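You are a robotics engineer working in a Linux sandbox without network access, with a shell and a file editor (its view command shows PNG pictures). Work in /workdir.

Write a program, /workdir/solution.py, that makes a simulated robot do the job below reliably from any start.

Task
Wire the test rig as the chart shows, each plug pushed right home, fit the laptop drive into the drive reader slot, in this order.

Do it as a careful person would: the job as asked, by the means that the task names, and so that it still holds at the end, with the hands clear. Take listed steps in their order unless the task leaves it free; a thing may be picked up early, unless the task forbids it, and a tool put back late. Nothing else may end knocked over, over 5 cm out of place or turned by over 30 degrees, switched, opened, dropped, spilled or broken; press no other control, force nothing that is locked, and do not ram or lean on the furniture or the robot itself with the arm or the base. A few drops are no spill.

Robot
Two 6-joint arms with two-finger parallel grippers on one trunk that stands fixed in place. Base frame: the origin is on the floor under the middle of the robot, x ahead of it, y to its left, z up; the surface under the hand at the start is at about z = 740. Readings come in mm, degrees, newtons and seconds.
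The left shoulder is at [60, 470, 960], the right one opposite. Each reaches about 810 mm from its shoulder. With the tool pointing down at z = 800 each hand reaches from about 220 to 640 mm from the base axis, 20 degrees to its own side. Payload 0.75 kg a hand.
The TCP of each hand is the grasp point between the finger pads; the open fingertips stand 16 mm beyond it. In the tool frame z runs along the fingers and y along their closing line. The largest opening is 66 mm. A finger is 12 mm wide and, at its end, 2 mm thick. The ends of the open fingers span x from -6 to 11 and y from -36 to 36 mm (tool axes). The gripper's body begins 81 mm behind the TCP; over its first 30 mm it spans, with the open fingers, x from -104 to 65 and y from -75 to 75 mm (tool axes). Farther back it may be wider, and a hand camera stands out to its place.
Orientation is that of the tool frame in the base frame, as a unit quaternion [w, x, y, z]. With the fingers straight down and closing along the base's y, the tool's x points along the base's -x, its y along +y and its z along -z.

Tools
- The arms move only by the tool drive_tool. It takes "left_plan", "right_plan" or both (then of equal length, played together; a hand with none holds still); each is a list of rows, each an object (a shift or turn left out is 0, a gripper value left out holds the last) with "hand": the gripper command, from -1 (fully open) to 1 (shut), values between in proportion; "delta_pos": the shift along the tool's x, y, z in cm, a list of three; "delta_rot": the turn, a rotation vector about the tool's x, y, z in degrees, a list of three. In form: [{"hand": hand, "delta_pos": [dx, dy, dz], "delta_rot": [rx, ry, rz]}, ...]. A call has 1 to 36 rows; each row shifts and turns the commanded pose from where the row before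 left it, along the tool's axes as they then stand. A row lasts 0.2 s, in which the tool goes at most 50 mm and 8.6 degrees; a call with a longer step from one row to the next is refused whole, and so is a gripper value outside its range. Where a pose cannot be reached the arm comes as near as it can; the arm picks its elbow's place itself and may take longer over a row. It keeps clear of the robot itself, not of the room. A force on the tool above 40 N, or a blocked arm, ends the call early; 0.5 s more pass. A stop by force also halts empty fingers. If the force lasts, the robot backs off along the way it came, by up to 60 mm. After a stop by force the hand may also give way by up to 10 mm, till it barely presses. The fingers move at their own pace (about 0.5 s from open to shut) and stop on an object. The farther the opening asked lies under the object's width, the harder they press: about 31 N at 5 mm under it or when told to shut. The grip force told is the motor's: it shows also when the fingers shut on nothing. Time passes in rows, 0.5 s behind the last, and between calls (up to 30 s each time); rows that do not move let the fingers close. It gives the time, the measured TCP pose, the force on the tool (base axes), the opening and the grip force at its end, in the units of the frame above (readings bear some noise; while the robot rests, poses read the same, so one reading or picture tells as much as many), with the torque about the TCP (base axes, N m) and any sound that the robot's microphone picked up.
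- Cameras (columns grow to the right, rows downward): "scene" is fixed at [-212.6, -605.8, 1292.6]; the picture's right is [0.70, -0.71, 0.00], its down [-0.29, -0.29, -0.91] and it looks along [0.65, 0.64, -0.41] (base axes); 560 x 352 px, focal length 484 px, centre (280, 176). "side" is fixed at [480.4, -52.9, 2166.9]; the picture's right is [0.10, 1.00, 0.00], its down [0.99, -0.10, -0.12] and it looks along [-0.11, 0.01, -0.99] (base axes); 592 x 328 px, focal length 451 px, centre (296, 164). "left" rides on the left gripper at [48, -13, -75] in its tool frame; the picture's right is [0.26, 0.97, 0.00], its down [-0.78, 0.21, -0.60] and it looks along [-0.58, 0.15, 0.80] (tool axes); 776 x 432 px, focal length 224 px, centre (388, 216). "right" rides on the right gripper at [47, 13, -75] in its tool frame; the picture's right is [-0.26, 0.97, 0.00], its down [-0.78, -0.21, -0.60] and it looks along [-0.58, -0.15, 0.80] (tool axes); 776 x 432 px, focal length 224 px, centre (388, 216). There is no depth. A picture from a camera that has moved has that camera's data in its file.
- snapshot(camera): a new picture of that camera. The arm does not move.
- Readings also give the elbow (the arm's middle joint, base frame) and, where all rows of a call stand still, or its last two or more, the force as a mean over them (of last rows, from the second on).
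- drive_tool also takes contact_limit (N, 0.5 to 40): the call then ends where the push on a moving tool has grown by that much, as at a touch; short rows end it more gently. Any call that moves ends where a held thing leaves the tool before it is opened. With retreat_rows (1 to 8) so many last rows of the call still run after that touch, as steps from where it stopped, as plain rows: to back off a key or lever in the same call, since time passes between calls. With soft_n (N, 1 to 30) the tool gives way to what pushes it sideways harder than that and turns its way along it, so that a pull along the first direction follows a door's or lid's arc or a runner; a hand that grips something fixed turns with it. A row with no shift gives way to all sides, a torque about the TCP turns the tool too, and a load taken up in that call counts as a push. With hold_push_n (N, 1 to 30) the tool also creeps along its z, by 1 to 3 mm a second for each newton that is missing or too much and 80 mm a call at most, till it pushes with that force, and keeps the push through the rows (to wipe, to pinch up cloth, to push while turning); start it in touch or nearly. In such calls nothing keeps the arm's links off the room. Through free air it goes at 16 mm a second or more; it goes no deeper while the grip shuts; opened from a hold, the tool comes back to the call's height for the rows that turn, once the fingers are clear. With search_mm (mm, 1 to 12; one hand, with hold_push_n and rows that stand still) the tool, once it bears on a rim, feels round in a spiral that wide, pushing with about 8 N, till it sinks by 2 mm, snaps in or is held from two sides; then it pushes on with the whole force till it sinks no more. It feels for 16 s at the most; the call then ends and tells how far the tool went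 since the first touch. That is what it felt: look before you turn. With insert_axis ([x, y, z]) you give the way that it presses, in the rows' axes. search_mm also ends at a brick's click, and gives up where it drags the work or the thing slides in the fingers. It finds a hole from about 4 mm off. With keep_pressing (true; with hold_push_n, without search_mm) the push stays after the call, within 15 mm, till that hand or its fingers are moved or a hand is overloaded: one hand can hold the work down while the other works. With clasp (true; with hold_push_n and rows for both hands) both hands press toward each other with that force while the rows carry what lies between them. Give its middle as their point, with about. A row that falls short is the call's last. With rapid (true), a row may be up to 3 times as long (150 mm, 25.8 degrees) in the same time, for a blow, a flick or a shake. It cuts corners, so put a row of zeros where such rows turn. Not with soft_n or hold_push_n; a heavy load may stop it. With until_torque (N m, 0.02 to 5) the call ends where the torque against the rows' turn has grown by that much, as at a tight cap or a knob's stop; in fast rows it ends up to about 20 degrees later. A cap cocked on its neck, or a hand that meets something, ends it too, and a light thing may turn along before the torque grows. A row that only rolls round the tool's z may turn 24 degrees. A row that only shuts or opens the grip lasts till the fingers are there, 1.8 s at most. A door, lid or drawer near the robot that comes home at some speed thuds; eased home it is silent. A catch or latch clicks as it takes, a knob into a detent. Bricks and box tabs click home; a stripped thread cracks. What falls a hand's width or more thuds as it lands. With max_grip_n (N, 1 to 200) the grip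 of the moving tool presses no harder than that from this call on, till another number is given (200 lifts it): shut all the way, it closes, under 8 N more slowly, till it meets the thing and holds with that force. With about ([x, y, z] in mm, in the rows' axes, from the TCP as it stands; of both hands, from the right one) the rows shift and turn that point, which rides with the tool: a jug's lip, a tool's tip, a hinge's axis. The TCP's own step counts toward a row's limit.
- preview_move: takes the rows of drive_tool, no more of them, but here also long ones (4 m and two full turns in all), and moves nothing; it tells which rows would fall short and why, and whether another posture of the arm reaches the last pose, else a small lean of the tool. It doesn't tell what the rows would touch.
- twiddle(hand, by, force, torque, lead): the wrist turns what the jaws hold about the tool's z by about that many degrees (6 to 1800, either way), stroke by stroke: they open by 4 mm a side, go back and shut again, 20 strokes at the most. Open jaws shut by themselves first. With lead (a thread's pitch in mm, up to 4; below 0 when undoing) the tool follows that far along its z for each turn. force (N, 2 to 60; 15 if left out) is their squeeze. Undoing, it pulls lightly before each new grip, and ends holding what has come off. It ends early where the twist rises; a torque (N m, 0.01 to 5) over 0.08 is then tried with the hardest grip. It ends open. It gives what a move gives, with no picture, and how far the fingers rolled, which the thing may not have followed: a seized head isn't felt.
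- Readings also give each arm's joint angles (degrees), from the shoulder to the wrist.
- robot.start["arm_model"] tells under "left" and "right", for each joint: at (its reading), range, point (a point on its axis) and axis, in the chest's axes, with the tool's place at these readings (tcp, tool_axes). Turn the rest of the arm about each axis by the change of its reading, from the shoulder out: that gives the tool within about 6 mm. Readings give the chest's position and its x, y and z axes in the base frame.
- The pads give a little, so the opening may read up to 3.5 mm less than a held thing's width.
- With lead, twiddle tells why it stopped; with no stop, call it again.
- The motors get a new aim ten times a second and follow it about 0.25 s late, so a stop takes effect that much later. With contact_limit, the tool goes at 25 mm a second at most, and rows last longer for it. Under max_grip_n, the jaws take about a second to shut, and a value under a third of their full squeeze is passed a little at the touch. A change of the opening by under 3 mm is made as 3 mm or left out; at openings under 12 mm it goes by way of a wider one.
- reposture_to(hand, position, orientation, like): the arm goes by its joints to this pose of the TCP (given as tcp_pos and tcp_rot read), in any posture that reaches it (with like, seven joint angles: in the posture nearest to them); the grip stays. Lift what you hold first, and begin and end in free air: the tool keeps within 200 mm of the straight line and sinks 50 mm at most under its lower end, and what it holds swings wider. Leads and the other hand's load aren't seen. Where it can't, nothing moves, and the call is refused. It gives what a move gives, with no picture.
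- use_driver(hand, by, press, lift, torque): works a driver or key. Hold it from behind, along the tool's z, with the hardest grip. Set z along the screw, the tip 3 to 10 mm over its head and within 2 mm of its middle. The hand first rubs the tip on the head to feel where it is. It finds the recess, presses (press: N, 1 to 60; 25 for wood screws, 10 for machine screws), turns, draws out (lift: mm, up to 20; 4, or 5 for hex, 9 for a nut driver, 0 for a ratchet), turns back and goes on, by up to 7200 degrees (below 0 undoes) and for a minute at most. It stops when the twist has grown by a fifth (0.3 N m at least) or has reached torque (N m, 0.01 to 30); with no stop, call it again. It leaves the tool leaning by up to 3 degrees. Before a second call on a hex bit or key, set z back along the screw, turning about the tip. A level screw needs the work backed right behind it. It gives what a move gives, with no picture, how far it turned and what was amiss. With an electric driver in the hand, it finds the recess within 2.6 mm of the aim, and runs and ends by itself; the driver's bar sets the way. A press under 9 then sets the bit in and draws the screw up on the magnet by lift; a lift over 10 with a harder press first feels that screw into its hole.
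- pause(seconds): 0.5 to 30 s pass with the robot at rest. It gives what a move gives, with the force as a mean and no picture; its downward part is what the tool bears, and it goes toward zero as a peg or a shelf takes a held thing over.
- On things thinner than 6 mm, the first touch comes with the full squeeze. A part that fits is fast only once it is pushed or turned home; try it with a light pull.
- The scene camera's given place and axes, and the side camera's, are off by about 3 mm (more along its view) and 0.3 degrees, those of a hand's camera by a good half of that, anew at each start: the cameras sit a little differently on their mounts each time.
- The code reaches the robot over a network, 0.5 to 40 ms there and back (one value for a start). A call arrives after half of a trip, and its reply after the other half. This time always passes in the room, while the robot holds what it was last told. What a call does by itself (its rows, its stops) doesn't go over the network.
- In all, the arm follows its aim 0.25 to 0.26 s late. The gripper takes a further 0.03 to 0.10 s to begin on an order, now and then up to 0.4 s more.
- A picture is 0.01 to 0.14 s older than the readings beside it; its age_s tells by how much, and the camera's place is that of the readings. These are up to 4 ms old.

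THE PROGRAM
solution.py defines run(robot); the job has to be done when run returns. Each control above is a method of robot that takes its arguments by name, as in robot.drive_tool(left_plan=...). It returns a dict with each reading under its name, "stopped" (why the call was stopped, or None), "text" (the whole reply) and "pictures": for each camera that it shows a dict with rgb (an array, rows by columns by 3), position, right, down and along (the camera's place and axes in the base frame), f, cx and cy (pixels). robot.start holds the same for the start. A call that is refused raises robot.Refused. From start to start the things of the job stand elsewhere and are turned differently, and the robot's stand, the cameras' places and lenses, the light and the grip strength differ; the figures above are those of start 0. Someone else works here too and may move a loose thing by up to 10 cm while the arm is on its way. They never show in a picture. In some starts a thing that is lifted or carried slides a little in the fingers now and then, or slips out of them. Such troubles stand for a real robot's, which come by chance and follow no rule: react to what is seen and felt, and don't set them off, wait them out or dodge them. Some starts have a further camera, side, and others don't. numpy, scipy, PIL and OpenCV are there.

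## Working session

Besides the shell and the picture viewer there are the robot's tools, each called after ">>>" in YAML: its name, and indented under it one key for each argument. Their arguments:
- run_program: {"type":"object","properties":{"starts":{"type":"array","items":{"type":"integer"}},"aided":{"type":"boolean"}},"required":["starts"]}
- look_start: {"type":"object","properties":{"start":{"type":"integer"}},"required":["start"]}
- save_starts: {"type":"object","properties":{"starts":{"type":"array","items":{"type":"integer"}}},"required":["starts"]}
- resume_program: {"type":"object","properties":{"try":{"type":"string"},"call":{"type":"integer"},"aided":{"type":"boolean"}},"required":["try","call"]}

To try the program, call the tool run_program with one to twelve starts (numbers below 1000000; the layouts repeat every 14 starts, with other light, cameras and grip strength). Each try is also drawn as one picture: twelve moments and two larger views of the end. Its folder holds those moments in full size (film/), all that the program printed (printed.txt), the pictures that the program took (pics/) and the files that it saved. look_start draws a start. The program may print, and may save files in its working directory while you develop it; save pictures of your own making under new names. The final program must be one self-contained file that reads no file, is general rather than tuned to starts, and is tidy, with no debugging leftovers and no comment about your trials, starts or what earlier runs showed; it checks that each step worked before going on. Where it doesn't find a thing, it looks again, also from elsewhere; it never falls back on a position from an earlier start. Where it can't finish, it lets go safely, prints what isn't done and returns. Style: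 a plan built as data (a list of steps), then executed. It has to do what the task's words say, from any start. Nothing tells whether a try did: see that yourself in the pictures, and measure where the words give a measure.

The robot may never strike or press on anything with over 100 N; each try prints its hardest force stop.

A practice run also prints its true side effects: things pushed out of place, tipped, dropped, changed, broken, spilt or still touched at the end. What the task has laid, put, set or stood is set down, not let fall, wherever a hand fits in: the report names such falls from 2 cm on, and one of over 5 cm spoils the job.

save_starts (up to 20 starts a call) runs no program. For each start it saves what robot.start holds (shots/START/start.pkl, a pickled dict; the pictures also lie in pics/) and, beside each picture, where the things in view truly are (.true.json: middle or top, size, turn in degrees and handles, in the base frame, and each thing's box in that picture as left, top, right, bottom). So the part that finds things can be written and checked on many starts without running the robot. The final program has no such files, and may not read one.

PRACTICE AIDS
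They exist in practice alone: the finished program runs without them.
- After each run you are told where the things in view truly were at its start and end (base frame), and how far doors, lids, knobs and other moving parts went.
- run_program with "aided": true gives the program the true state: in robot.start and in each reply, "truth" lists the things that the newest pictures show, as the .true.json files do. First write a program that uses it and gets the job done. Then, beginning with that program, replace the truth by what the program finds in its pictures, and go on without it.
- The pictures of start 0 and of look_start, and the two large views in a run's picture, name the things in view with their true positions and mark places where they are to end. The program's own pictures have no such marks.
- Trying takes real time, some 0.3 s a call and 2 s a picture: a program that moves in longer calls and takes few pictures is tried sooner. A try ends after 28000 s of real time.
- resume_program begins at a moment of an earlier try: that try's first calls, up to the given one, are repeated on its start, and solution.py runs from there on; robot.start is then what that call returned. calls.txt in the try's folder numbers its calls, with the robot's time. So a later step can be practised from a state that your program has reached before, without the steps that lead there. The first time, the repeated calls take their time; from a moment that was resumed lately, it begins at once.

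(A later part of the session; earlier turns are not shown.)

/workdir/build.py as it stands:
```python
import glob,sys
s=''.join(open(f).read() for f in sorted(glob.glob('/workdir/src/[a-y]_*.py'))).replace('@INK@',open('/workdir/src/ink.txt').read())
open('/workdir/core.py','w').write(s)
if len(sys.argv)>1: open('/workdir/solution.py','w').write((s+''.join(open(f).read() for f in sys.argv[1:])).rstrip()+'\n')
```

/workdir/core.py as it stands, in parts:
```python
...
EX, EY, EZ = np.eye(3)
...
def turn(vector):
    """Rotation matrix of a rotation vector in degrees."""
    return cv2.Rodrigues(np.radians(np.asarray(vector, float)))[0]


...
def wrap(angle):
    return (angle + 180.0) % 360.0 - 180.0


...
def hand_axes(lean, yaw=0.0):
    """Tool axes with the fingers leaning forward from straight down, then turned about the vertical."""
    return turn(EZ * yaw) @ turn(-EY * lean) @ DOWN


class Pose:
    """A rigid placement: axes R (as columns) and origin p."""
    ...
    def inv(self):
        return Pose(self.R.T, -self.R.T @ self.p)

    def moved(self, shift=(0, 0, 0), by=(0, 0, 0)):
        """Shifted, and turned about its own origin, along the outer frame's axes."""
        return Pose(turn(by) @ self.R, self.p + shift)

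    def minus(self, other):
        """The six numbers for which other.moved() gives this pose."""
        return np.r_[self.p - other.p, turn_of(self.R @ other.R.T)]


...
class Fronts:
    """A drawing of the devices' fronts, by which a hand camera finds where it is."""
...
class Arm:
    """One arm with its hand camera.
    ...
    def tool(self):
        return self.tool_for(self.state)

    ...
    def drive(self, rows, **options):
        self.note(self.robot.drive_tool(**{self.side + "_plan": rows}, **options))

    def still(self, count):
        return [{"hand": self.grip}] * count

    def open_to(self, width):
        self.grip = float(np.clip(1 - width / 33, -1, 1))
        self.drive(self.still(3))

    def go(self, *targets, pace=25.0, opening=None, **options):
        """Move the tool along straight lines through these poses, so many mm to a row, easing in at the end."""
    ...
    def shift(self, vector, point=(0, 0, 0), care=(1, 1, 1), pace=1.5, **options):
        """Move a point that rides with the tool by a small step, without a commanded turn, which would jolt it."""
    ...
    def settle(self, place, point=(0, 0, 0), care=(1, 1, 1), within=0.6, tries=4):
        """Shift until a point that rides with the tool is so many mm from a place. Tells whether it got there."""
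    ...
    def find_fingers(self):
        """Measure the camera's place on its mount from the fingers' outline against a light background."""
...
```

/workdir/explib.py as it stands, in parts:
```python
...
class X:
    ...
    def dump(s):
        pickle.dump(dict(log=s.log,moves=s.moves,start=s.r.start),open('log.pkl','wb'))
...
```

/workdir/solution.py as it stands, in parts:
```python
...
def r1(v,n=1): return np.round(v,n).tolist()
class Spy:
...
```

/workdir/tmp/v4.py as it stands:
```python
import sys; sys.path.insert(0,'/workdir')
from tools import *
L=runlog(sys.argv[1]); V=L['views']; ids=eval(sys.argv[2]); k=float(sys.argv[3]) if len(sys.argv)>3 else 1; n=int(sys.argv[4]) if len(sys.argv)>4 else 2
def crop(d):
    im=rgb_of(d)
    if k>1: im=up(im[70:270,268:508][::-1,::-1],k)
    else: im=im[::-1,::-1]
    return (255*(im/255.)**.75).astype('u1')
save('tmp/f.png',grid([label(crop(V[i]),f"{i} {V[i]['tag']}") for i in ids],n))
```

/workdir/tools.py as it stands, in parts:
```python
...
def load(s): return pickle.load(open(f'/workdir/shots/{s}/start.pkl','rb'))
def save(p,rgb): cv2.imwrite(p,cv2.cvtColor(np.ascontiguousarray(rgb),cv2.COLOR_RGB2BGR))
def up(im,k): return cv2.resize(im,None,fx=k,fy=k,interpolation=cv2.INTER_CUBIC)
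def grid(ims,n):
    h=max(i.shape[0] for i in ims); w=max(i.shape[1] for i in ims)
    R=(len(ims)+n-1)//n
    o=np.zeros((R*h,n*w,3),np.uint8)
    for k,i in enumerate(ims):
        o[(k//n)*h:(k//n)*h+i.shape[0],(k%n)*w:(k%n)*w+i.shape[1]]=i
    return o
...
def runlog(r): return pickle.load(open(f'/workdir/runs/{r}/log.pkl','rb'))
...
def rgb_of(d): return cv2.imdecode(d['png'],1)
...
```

View /workdir/tmp/f.png

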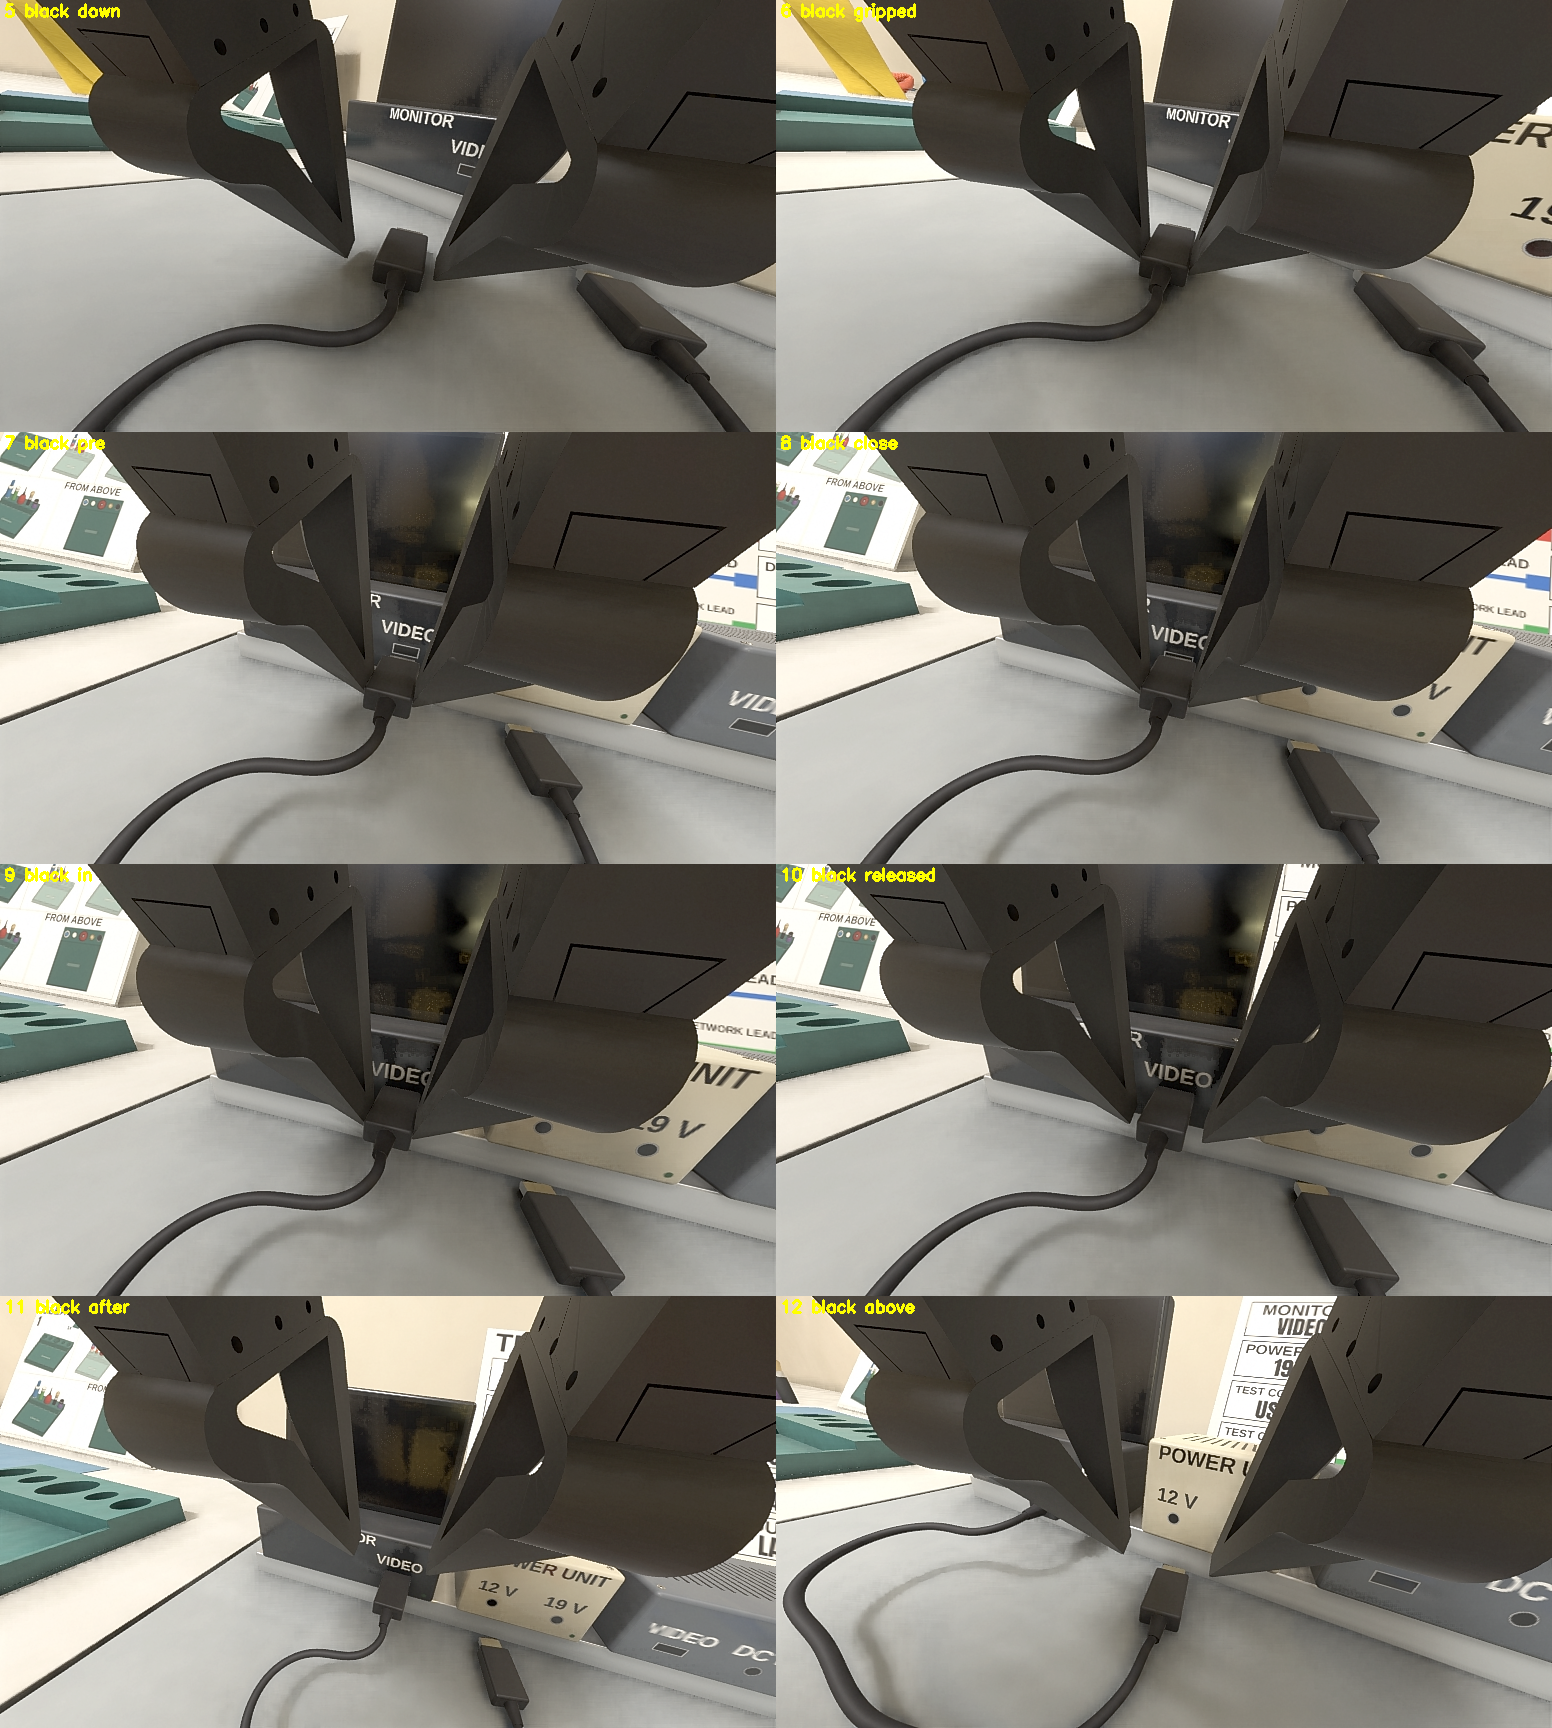

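```bash
cd /workdir; python tmp/v4.py 012_start3 "[15,17,18,19,23,25,26,27,43,45,46,47,63,65,66,67,72,74,75,76]" 1.7 4; python -c "
from tools import *
print([(i,d['tag']) for i,d in enumerate(runlog('012_start3')['views']) if 'grip' in d['tag']])"
```

```text
[(6, 'black gripped'), (15, 'black gripped'), (24, 'red gripped'), (33, 'red gripped'), (45, 'blue gripped'), (54, 'blue gripped'), (63, 'green gripped'), (72, 'green gripped')]
```

View /workdir/tmp/f.png

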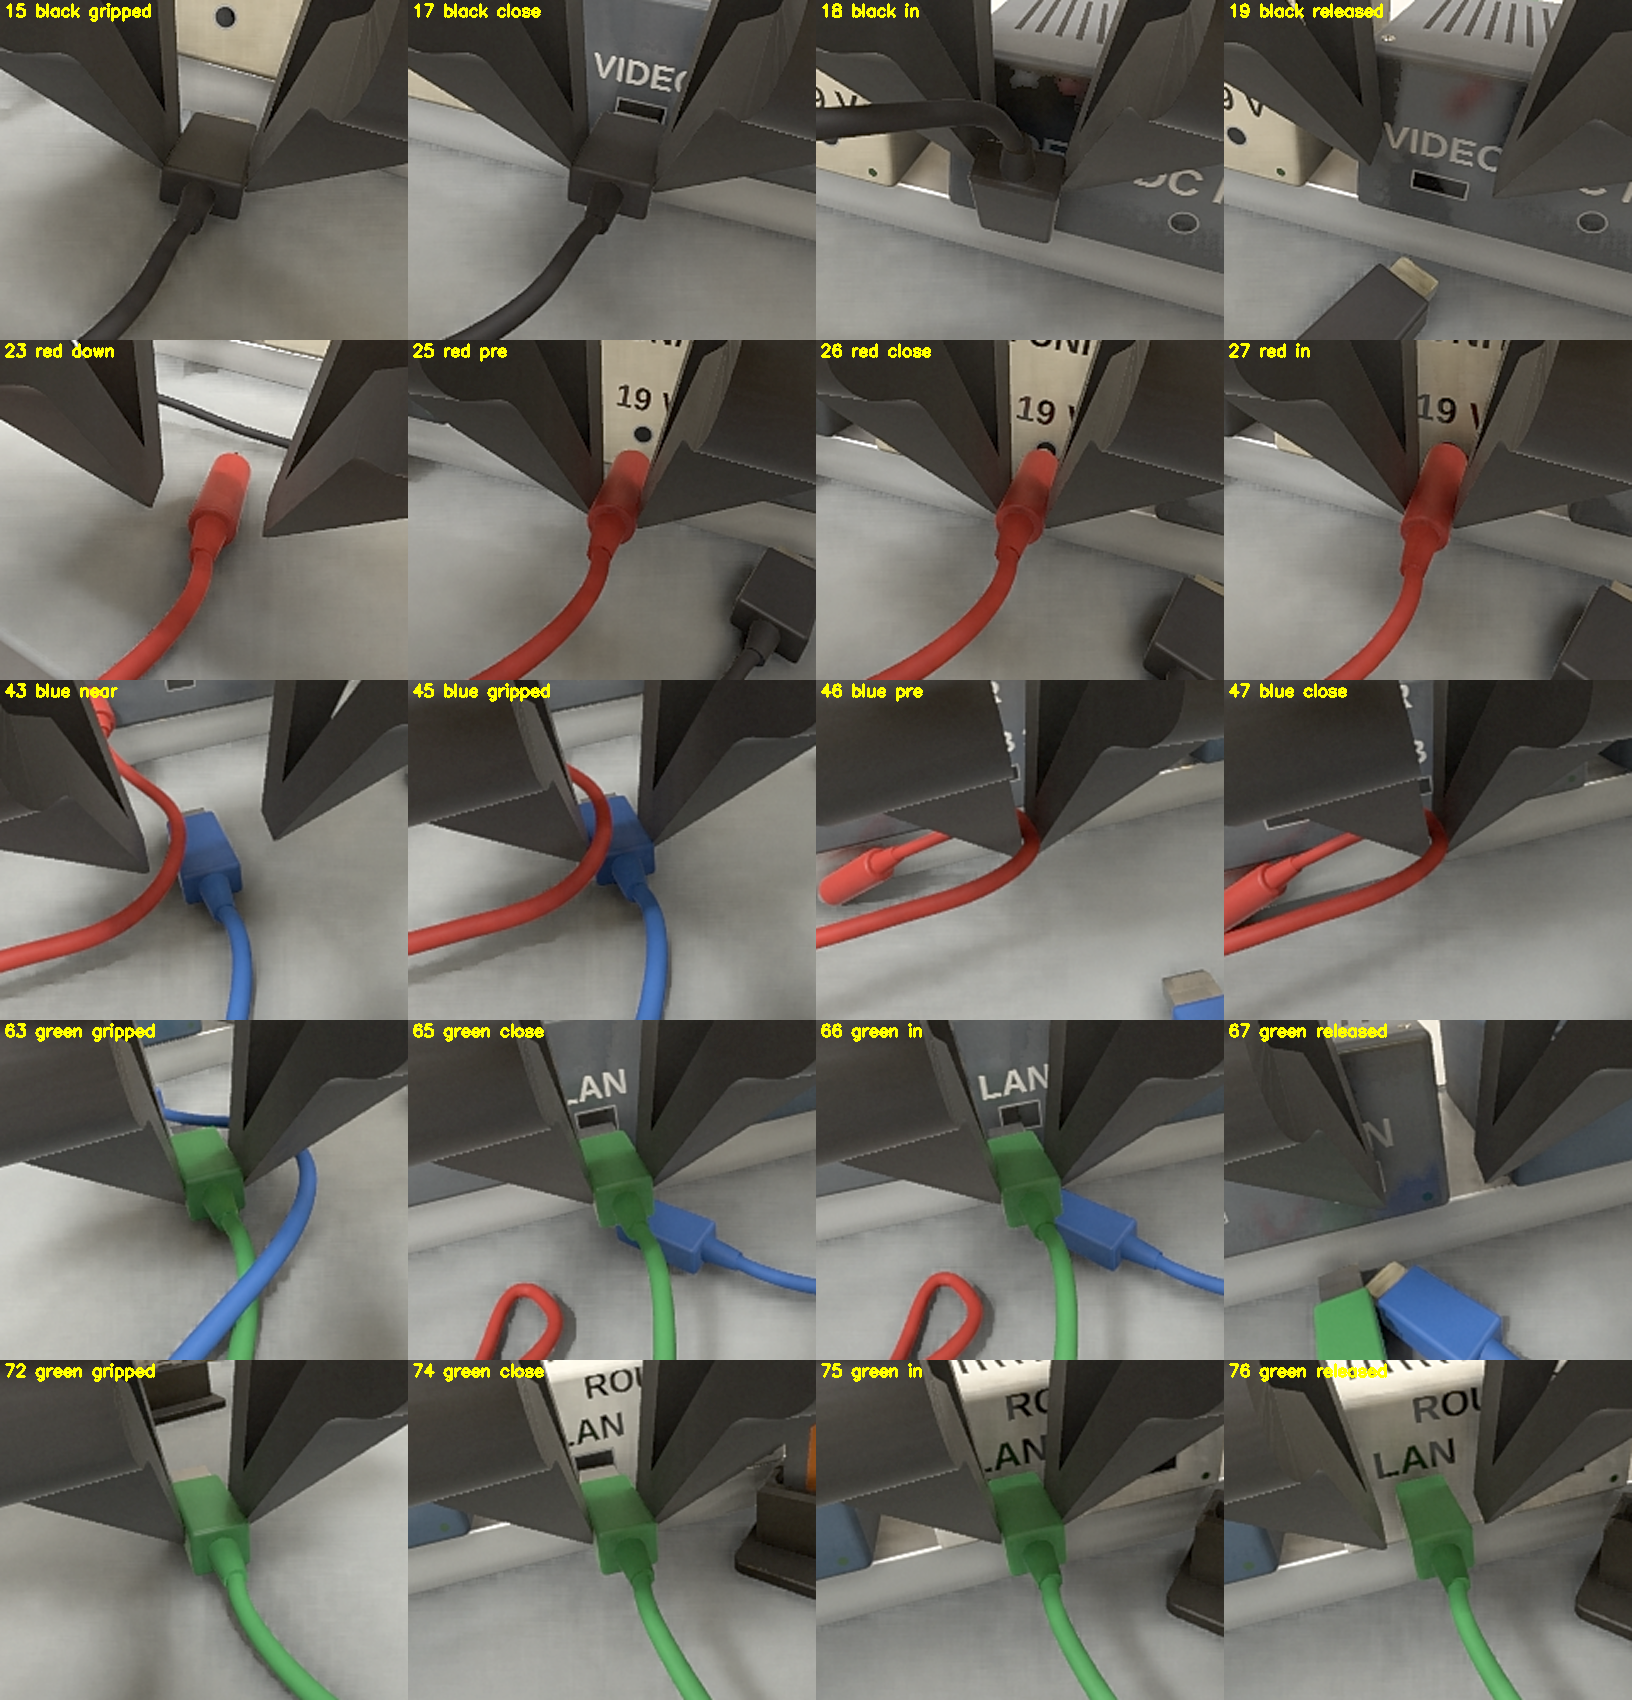

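```bash
cd /workdir; python - <<'E'
from tools import *
import glob
P=pickle.load(open('tmp/loc.pkl','rb')); print(type(P),len(P)); k=list(P)[0] if isinstance(P,dict) else P[0]; print(k if not isinstance(P,dict) else (k,P[k]))
E
cat bm2.py | head -30
```

```text
<class 'list'> 267
('003_start0', 0, array([[-0.08863328, -0.29049641,  0.95276229],
       [ 0.96458277,  0.21354956,  0.154844  ],
       [-0.24844359,  0.93274242,  0.26128024]]), array([-120.9,  482.8,   94.9]), False, 0)
from tools import *
from scipy.optimize import least_squares
from scipy.sparse import lil_matrix
import itertools
views=[]
for r in ['004_start3','004_start4','004_start6','004_start7','004_start8','004_start1']:
    for d in runlog(r)['log']:
        if d['tag']=='front': d['y0']=-100 if r.endswith('t1') else 0; d['run']=r; views.append(d)
for r in ['003_start0','003_start2','003_start5']:
    L=runlog(r)['log']
    for i in list(range(1,10))+list(range(24,33)): d=L[i]; d['y0']=0; d['run']=r; views.append(d)
sift=cv2.SIFT_create(contrastThreshold=0.03)
res=0.35
for d in views:
    R,t=camRT(d); t=t-[0,d['y0'],0]; d['R0'],d['t0']=R,t
    ya=t[1]+170
    im=rect(d,R,t,505,ya,ya-340,755,822,res); g=cv2.cvtColor(im,cv2.COLOR_RGB2GRAY)
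    m=cv2.erode((im.max(2)>0).astype('u1'),np.ones((15,15)))
    k,de=sift.detectAndCompute(g,m)
    keep=[i for i,p in enumerate(k) if 3<p.size<22]
    P=np.array([[505,ya-res*k[i].pt[0],822-res*k[i].pt[1]] for i in keep]); d['P']=P; d['de']=de[keep]; d['uv']=proj(P,R,t,d)[0]; d['ang']=np.array([k[i].angle for i in keep])
par={}
def find(a):
    while par.setdefault(a,a)!=a: par[a]=par[par[a]]; a=par[a]
    return a
pairs=[]
for i,j in itertools.combinations(range(len(views)),2):
    a,b=views[i],views[j]
    if abs(a['t0'][1]-b['t0'][1])>130: continue
    D=np.linalg.norm(a['de'][:,None]-b['de'][None],axis=2)
```

```bash
cd /workdir; cat > e4.py <<'E'
def run(robot):
    robot=Spy(robot)
    try: body(robot)
    finally: dump(robot)
def body(robot):
    fronts=Fronts(); arms={s:Arm(robot,s) for s in('left','right')}
    T={}
    for t in robot.start['truth']: T.setdefault(t['name'],[]).append(t)
    O=np.array([T['drive reader slot'][0]['top'][0]-44,T['drive reader slot'][0]['top'][1],742.5])
    def look(arm,tag):
        robot.tag=tag; v=arm.look(fronts)
        if not v.located: print('NL',tag,end='; ')
        return v
    def brief(r): return [l for l in r['text'].split('\n') if not l.startswith(('left','right','chest','t:','truth'))]
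    for side,cols,ys in (('left',('black','red'),(440,260)),('right',('blue','green'),(130,-50))):
        arm=arms[side]; y=220+arm.sign*230
        arm.go(Pose(hand_axes(72),[-110,y,330])); robot.tag='fingers'; print(arm.find_fingers(),end=' ')
        arm.go(Pose(hand_axes(50),[-80,y,130])); look(arm,'cal')
        arm.go(Pose(hand_axes(35),[-80,-O[1]+arm.sign*100,90])); look(arm,'cal')
        for y in ys:
            arm.go(Pose(hand_axes(15),[-140,y,170]),opening=66); look(arm,'survey')
        for col in cols:
          for t in sorted(T[col+' plug'],key=lambda t:-t['centre'][1]):
            yaw=wrap(t['yaw']+90); plug=Pose(turn(EZ*yaw),np.array(t['centre'])-O)
            try:
                arm.go(plug@Pose(hand_axes(25),[5,0,55]),opening=66); look(arm,col+' above')
                arm.go(plug@Pose(hand_axes(25),[0,0,28])); look(arm,col+' near')
                arm.go(arm.tool.moved([0,0,30]))
            except Trouble as e: print(e)
        if side=='left': arm.go(Pose(hand_axes(45,-40),[-130,-O[1]+arm.sign*30,170])); look(arm,'watch')
    left=arms['left']
    arm.go(Pose(hand_axes(15),[-150,-60,190]),Pose(hand_axes(15),[-130,-190,190])); look(arm,'drive survey')
    t=T['laptop drive'][0]; D=Pose(turn(EZ*(t['yaw']+180)),np.array(t['centre'])-O+[0,0,50])
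    arm.go(D.moved([-30,0,60])@Pose(hand_axes(15,-(t['yaw']+180)*.6))); look(arm,'drive above')
    hold=Pose(hand_axes(0),[0,0,-10]); G=D@hold
    arm.go(G.moved([0,0,45]),opening=40); look(arm,'drive near')
    arm.go(G,pace=8); arm.settle(G.p); look(arm,'drive down'); arm.open_to(0); print('grip',arm.opening); look(arm,'drive gripped')
    arm.go(G.moved([0,0,35]),pace=6); arm.go(G.moved([0,0,100])); look(arm,'drive lifted')
    S=Pose(turn(EZ*90),[44,0,68.5+100])@hold
    arm.go(S.moved([0,0,30]),S.moved([0,0,12])); look(arm,'drive over'); look(left,'watch over')
    tip=hold.inv([0,0,-100])
    for z in (8,4): arm.shift(np.array([44,0,68.5+z])-arm.tool(tip),tip,(1,1,.3))
    look(arm,'drive close'); look(left,'watch close'); print(r1(arm.tool(tip)-[44,0,68.5]),r1(S.minus(arm.tool)[3:]))
    for z in (0,-5,-10,-20,-30,-40):
        arm.shift(np.array([44,0,68.5+z])-arm.tool(tip),tip,(1,1,.3)); print(r1(arm.tool(tip)-[44,0,68.5]),r1(arm.force,0),brief(arm.reply))
        if arm.tool(tip)[2]-68.5>z+4: break
    arm.drive(arm.still(4),hold_push_n=20); print('push',r1(arm.tool(tip)-[44,0,68.5]),r1(arm.force,0),brief(arm.reply)); look(arm,'drive in'); look(left,'watch in')
    arm.go(arm.tool); arm.open_to(30); arm.go(arm.tool.moved([0,0,50])); look(left,'watch after')
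E
python build.py src/x_dbg.txt e4.py; python -c "import solution"
```

```text
(no output)
```

>>> run_program:
  starts: [112,113,100,104,107]
  aided: true

```text
start 112: the program ran to its end; ended at 131 s after 95 calls; force stops 0; side effects: none; picture: runs/013_start112/film.png
truly, at the start (base frame, mm): black video lead middle [388.0, 305.0, 743.0]; black plug middle [475.0, 318.0, 745.0], turned -113.0 degrees; black plug middle [439.0, 233.0, 745.0], turned -113.0 degrees; red power lead middle [358.0, 151.0, 743.0]; red plug middle [446.0, 156.0, 746.0], turned -118.0 degrees; red plug middle [403.0, 75.0, 746.0], turned -118.0 degrees; blue usb lead middle [376.0, -166.0, 743.0]; blue plug middle [457.0, -129.0, 745.0], turned -94.0 degrees; blue plug middle [446.0, -215.0, 745.0], turned -94.0 degrees; green network lead middle [381.0, -209.0, 744.0]; green plug middle [466.0, -178.0, 746.0], turned -100.0 degrees; green plug middle [447.0, -268.0, 746.0], turned -100.0 degrees; laptop drive middle [448.0, -382.0, 795.0], turned -103.0 degrees; drive reader slot top [542.0, -195.0, 811.0], turned -90.0 degrees; drive holder middle [448.0, -382.0, 753.0], turned -103.0 degrees; battery shell middle [346.0, -545.0, 747.0], turned -2.0 degrees
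truly, at the end (base frame, mm): black video lead middle [388.0, 305.0, 743.0]; black plug middle [475.0, 318.0, 745.0], turned -113.0 degrees; black plug middle [439.0, 233.0, 745.0], turned -113.0 degrees; red power lead middle [358.0, 151.0, 743.0]; red plug middle [446.0, 156.0, 746.0], turned -118.0 degrees; red plug middle [403.0, 75.0, 746.0], turned -118.0 degrees; blue usb lead middle [376.0, -166.0, 743.0]; blue plug middle [457.0, -129.0, 745.0], turned -94.0 degrees; blue plug middle [446.0, -215.0, 745.0], turned -94.0 degrees; green network lead middle [381.0, -209.0, 744.0]; green plug middle [466.0, -178.0, 746.0], turned -100.0 degrees; green plug middle [447.0, -268.0, 746.0], turned -100.0 degrees; laptop drive middle [542.0, -194.0, 861.0], turned -90.0 degrees; drive reader slot top [542.0, -195.0, 811.0], turned -90.0 degrees; drive holder middle [448.0, -382.0, 753.0], turned -103.0 degrees; wiring chart middle [696.0, 27.0, 873.0], turned -94.0 degrees
True True grip 6.0
NL drive lifted; NL drive over; NL drive close; [-0.5, -0.9, 4.6] [0.6, -0.5, -0.6]
[0.5, 0.8, 1.1] [11.0, 4.0, 12.0] []
[1.3, 0.8, 0.9] [8.0, 4.0, 15.0] []
push [3.0, 1.6, 0.6] [8.0, 4.0, 21.0] []
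NL drive in;

start 113: the program ran to its end; ended at 133 s after 95 calls; force stops 0; side effects: none; picture: runs/013_start113/film.png
truly, at the start (base frame, mm): black video lead middle [376.0, 249.0, 743.0]; black plug middle [464.0, 254.0, 745.0], turned -118.0 degrees; black plug middle [420.0, 173.0, 745.0], turned -118.0 degrees; red power lead middle [325.0, 9.0, 743.0]; red plug middle [387.0, 71.0, 746.0], turned -76.0 degrees; red plug middle [409.0, -18.0, 746.0], turned -76.0 degrees; blue usb lead middle [378.0, -242.0, 743.0]; blue plug middle [427.0, -170.0, 745.0], turned -66.0 degrees; blue plug middle [465.0, -254.0, 745.0], turned -66.0 degrees; green network lead middle [317.0, -312.0, 743.0]; green plug middle [396.0, -269.0, 747.0], turned -92.0 degrees; green plug middle [393.0, -361.0, 746.0], turned -92.0 degrees; laptop drive middle [401.0, -512.0, 795.0], turned -142.0 degrees; drive reader slot top [542.0, -295.0, 811.0], turned -90.0 degrees; drive holder middle [401.0, -512.0, 753.0], turned -142.0 degrees; battery shell middle [346.0, -645.0, 747.0], turned -2.0 degrees
truly, at the end (base frame, mm): black video lead middle [376.0, 249.0, 743.0]; black plug middle [464.0, 254.0, 745.0], turned -118.0 degrees; black plug middle [420.0, 173.0, 745.0], turned -118.0 degrees; red power lead middle [325.0, 9.0, 743.0]; red plug middle [387.0, 71.0, 746.0], turned -76.0 degrees; red plug middle [409.0, -18.0, 746.0], turned -76.0 degrees; blue usb lead middle [378.0, -242.0, 743.0]; blue plug middle [427.0, -170.0, 745.0], turned -66.0 degrees; blue plug middle [465.0, -254.0, 745.0], turned -66.0 degrees; green network lead middle [317.0, -312.0, 743.0]; green plug middle [396.0, -269.0, 747.0], turned -92.0 degrees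; green plug middle [393.0, -361.0, 746.0], turned -92.0 degrees; laptop drive middle [542.0, -294.0, 861.0], turned -90.0 degrees; drive reader slot top [542.0, -295.0, 811.0], turned -90.0 degrees; wiring chart middle [724.0, -162.0, 873.0], turned -87.0 degrees; drive holder middle [401.0, -512.0, 753.0], turned -142.0 degrees
True True grip 5.9
NL drive gripped; NL drive lifted; NL drive over; NL drive close; [0.6, -0.6, 4.7] [0.5, -0.7, -0.2]
[0.4, 1.1, 2.2] [-16.0, -6.0, 1.0] []
[2.2, 1.1, 1.9] [9.0, 4.0, 16.0] []
push [4.0, 1.6, 1.8] [5.0, 3.0, 21.0] []
NL drive in;

start 100: the program ran to its end; ended at 135 s after 95 calls; force stops 2, the hardest at 40 N; side effects: none; picture: runs/013_start100/film.png
truly, at the start (base frame, mm): black video lead middle [379.0, 286.0, 743.0]; black plug middle [448.0, 340.0, 745.0], turned -84.0 degrees; black plug middle [458.0, 248.0, 745.0], turned -84.0 degrees; red power lead middle [381.0, 35.0, 743.0]; red plug middle [427.0, 110.0, 746.0], turned -63.0 degrees; red plug middle [469.0, 28.0, 746.0], turned -63.0 degrees; blue usb lead middle [341.0, -48.0, 743.0]; blue plug middle [402.0, 15.0, 745.0], turned -76.0 degrees; blue plug middle [425.0, -74.0, 745.0], turned -76.0 degrees; green network lead middle [379.0, -253.0, 743.0]; green plug middle [445.0, -192.0, 746.0], turned -78.0 degrees; green plug middle [464.0, -283.0, 746.0], turned -78.0 degrees; laptop drive middle [454.0, -380.0, 795.0], turned -90.0 degrees; drive reader slot top [542.0, -195.0, 811.0], turned -90.0 degrees
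truly, at the end (base frame, mm): black video lead middle [379.0, 286.0, 743.0]; black plug middle [448.0, 340.0, 745.0], turned -84.0 degrees; black plug middle [458.0, 248.0, 745.0], turned -84.0 degrees; red power lead middle [381.0, 35.0, 743.0]; red plug middle [427.0, 110.0, 746.0], turned -63.0 degrees; red plug middle [469.0, 28.0, 746.0], turned -63.0 degrees; blue usb lead middle [341.0, -48.0, 743.0]; blue plug middle [402.0, 15.0, 745.0], turned -76.0 degrees; blue plug middle [425.0, -74.0, 745.0], turned -76.0 degrees; green network lead middle [379.0, -253.0, 743.0]; green plug middle [445.0, -192.0, 746.0], turned -78.0 degrees; green plug middle [464.0, -283.0, 746.0], turned -78.0 degrees; laptop drive middle [543.0, -196.0, 861.0], turned -90.0 degrees; drive reader slot top [542.0, -195.0, 811.0], turned -90.0 degrees; wiring chart middle [709.0, -5.0, 873.0], turned -83.0 degrees; drive holder middle [454.0, -380.0, 753.0], turned -90.0 degrees
True NL black above; NL black near; True NL drive down; grip 5.9
NL drive gripped; NL drive lifted; NL drive over; NL drive close; [0.3, -0.4, 7.0] [-0.2, 0.9, -0.3]
[-0.3, -0.0, 1.5] [18.0, 10.0, 6.0] ['stops so far: 2, the hardest at 40 N']
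[1.7, 0.6, 1.6] [15.0, 8.0, 10.0] ['stops so far: 2, the hardest at 40 N']
push [4.8, 2.1, 1.5] [9.0, 5.0, 19.0] ['stops so far: 2, the hardest at 40 N']
NL drive in;

start 104: the program ran to its end; ended at 123 s after 89 calls; force stops 0; side effects: none; picture: runs/013_start104/film.png
truly, at the start (base frame, mm): black video lead middle [354.0, 210.0, 743.0]; black plug middle [409.0, 279.0, 745.0], turned -70.0 degrees; black plug middle [441.0, 193.0, 745.0], turned -70.0 degrees; red power lead middle [401.0, 30.0, 743.0]; red plug middle [478.0, 73.0, 746.0], turned -92.0 degrees; red plug middle [474.0, -19.0, 746.0], turned -92.0 degrees; blue usb lead middle [353.0, 2.0, 744.0]; blue plug middle [439.0, 20.0, 745.0], turned -109.0 degrees; blue plug middle [408.0, -66.0, 745.0], turned -110.0 degrees; green network lead middle [339.0, -220.0, 743.0]; green plug middle [398.0, -152.0, 746.0], turned -72.0 degrees; green plug middle [427.0, -239.0, 746.0], turned -72.0 degrees; laptop drive middle [428.0, -371.0, 795.0], turned -111.0 degrees; drive reader slot top [541.0, -195.0, 811.0], turned -90.0 degrees; wiring chart middle [704.0, 14.0, 873.0], turned -92.0 degrees; drive holder middle [428.0, -371.0, 753.0], turned -111.0 degrees
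truly, at the end (base frame, mm): black video lead middle [354.0, 210.0, 743.0]; black plug middle [409.0, 279.0, 745.0], turned -70.0 degrees; black plug middle [441.0, 193.0, 745.0], turned -70.0 degrees; red power lead middle [401.0, 30.0, 743.0]; red plug middle [478.0, 73.0, 746.0], turned -92.0 degrees; red plug middle [474.0, -19.0, 746.0], turned -92.0 degrees; blue usb lead middle [353.0, 2.0, 744.0]; blue plug middle [439.0, 20.0, 745.0], turned -109.0 degrees; blue plug middle [408.0, -66.0, 745.0], turned -110.0 degrees; green network lead middle [339.0, -220.0, 743.0]; green plug middle [398.0, -152.0, 746.0], turned -72.0 degrees; green plug middle [427.0, -239.0, 746.0], turned -72.0 degrees; laptop drive middle [542.0, -195.0, 861.0], turned -90.0 degrees; drive reader slot top [541.0, -195.0, 811.0], turned -90.0 degrees; wiring chart middle [704.0, 14.0, 873.0], turned -92.0 degrees; drive holder middle [428.0, -371.0, 753.0], turned -111.0 degrees
True True the right arm cannot reach there
grip 5.8
NL drive gripped; NL drive lifted; NL drive over; NL drive close; [-0.6, -0.6, 3.5] [0.0, 0.1, -0.4]
[-0.1, -0.6, 1.1] [-4.0, -3.0, 6.0] []
[1.5, 0.9, 0.5] [12.0, 7.0, 19.0] []
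push [2.8, 1.3, 0.4] [10.0, 4.0, 22.0] []
NL drive in;

start 107: the program ran to its end; ended at 128 s after 89 calls; force stops 2, the hardest at 40 N; side effects: none; picture: runs/013_start107/film.png
truly, at the start (base frame, mm): black video lead middle [387.0, 153.0, 743.0]; black plug middle [431.0, 230.0, 745.0], turned -61.0 degrees; black plug middle [475.0, 149.0, 745.0], turned -61.0 degrees; red power lead middle [374.0, -48.0, 743.0]; red plug middle [449.0, -1.0, 746.0], turned -89.0 degrees; red plug middle [450.0, -93.0, 746.0], turned -89.0 degrees; blue usb lead middle [369.0, -219.0, 745.0]; blue plug middle [428.0, -142.0, 745.0], turned -75.0 degrees; blue plug middle [452.0, -231.0, 745.0], turned -75.0 degrees; green network lead middle [344.0, -336.0, 743.0]; green plug middle [386.0, -257.0, 746.0], turned -58.0 degrees; green plug middle [434.0, -335.0, 746.0], turned -58.0 degrees; laptop drive middle [400.0, -434.0, 795.0], turned -132.0 degrees; drive reader slot top [541.0, -245.0, 811.0], turned -90.0 degrees; drive holder middle [400.0, -434.0, 753.0], turned -132.0 degrees; wiring chart middle [711.0, -80.0, 873.0], turned -87.0 degrees
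truly, at the end (base frame, mm): black video lead middle [387.0, 153.0, 743.0]; black plug middle [431.0, 230.0, 745.0], turned -61.0 degrees; black plug middle [475.0, 149.0, 745.0], turned -61.0 degrees; red power lead middle [374.0, -48.0, 743.0]; red plug middle [449.0, -1.0, 746.0], turned -89.0 degrees; red plug middle [450.0, -93.0, 746.0], turned -89.0 degrees; blue usb lead middle [369.0, -219.0, 745.0]; blue plug middle [428.0, -142.0, 745.0], turned -75.0 degrees; blue plug middle [452.0, -231.0, 745.0], turned -75.0 degrees; green network lead middle [344.0, -336.0, 743.0]; green plug middle [386.0, -257.0, 746.0], turned -58.0 degrees; green plug middle [434.0, -335.0, 746.0], turned -58.0 degrees; laptop drive middle [540.0, -240.0, 870.0], turned -90.0 degrees; drive reader slot top [541.0, -245.0, 811.0], turned -90.0 degrees; wiring chart middle [711.0, -80.0, 873.0], turned -87.0 degrees; drive holder middle [399.0, -435.0, 753.0], turned -132.0 degrees
True the left arm cannot reach there
True grip 5.9
NL drive gripped; NL drive lifted; NL drive over; NL drive close; [-0.8, 12.1, 14.5] [-2.3, 2.4, -1.8]
[-1.5, 15.6, 11.6] [-8.0, -4.0, -2.0] ['stops so far: 2, the hardest at 40 N', 'stopped in row 12 (right hand): the force on the tool passed its limit at 40 N (the readings are from after the stop); the commanded pose is now the measured one']
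push [1.1, 24.0, 6.4] [2.0, 5.0, 14.0] ['stops so far: 2, the hardest at 40 N']
NL drive in;
```

```bash
cd /workdir; python -c "
from tools import *
V=runlog('013_start104')['views']; ids=[i for i,d in enumerate(V) if d['tag'] in('drive survey','drive near','drive gripped','drive over','watch over','drive close','watch in','drive in')]; print(ids)
import os; os.system('python tmp/v4.py 013_start104 \"%s\" 1 2'%ids)"
```

```text
[25, 27, 29, 31, 32, 33, 35, 36]
```

View /workdir/tmp/f.png

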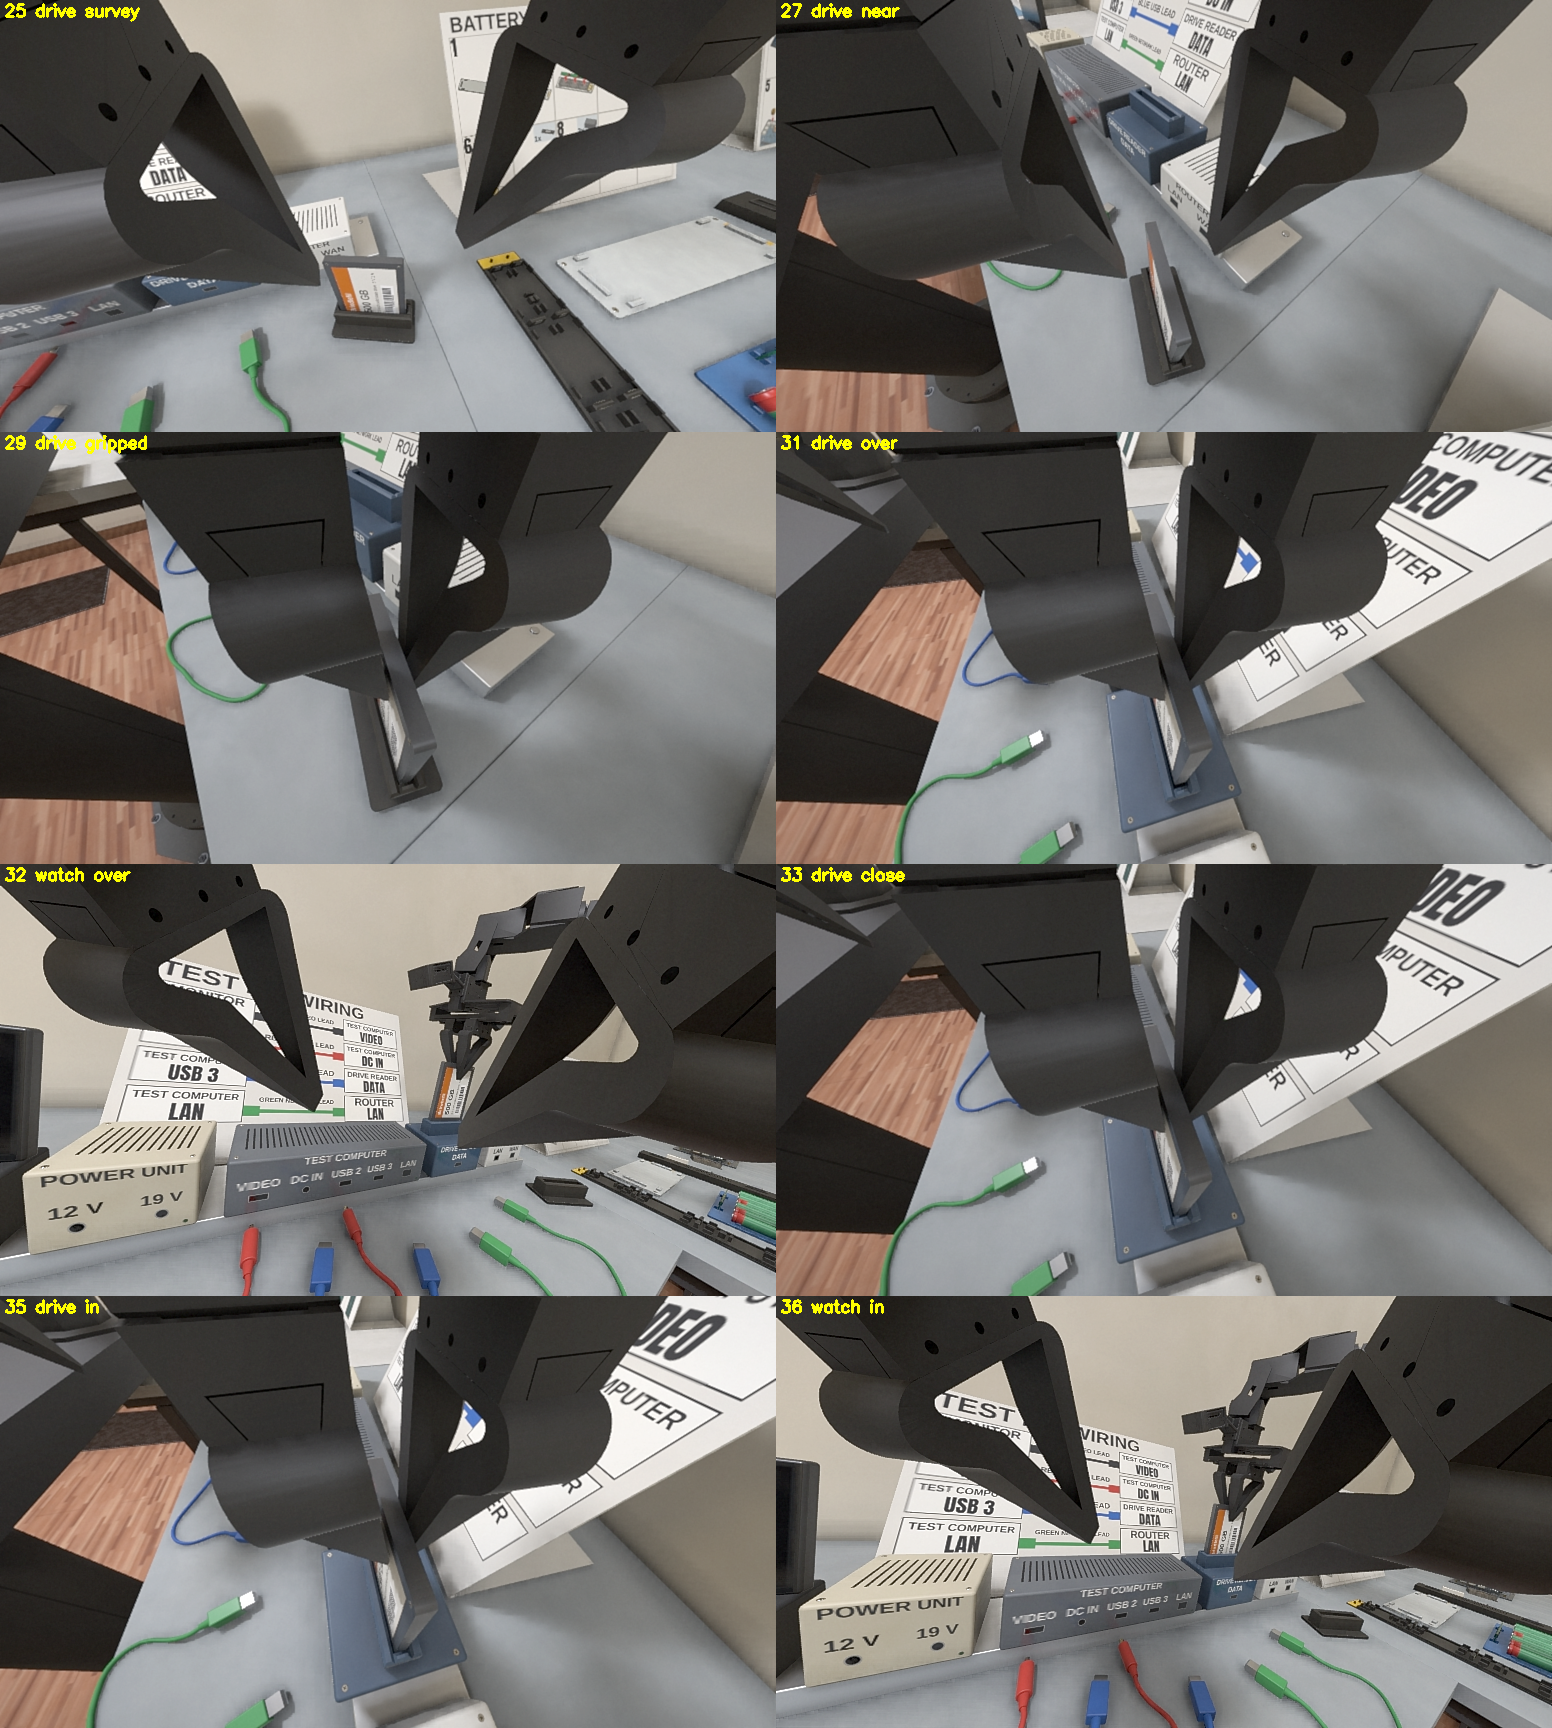

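```bash
cd /workdir; ls runs/013_start104 runs/013_start104/film; python - <<'E'
from tools import *
V=runlog('013_start104')['views']
a=up(rgb_of(V[27])[::-1,::-1][70:200,310:460],5); b=up(rgb_of(V[35])[::-1,::-1][270:400,330:480],5)
c=up(rgb_of(V[37])[::-1,::-1][190:320,380:530],5); d=up(rgb_of(V[26])[::-1,::-1][200:400,290:520],3.25)
save('tmp/f.png',grid([(255*(i/255)**.7).astype('u1') for i in (a,b,c,d)],2))
E
```

```text
runs/013_start104:
calls.txt
film
film.png
log.pkl
pics
printed.txt
solution.py

runs/013_start104/film:
00_0s.png
01_14s.png
02_27s.png
03_34s.png
04_47s.png
05_61s.png
06_72s.png
07_86s.png
08_97s.png
09_103s.png
10_116s.png
11_123s.png
```

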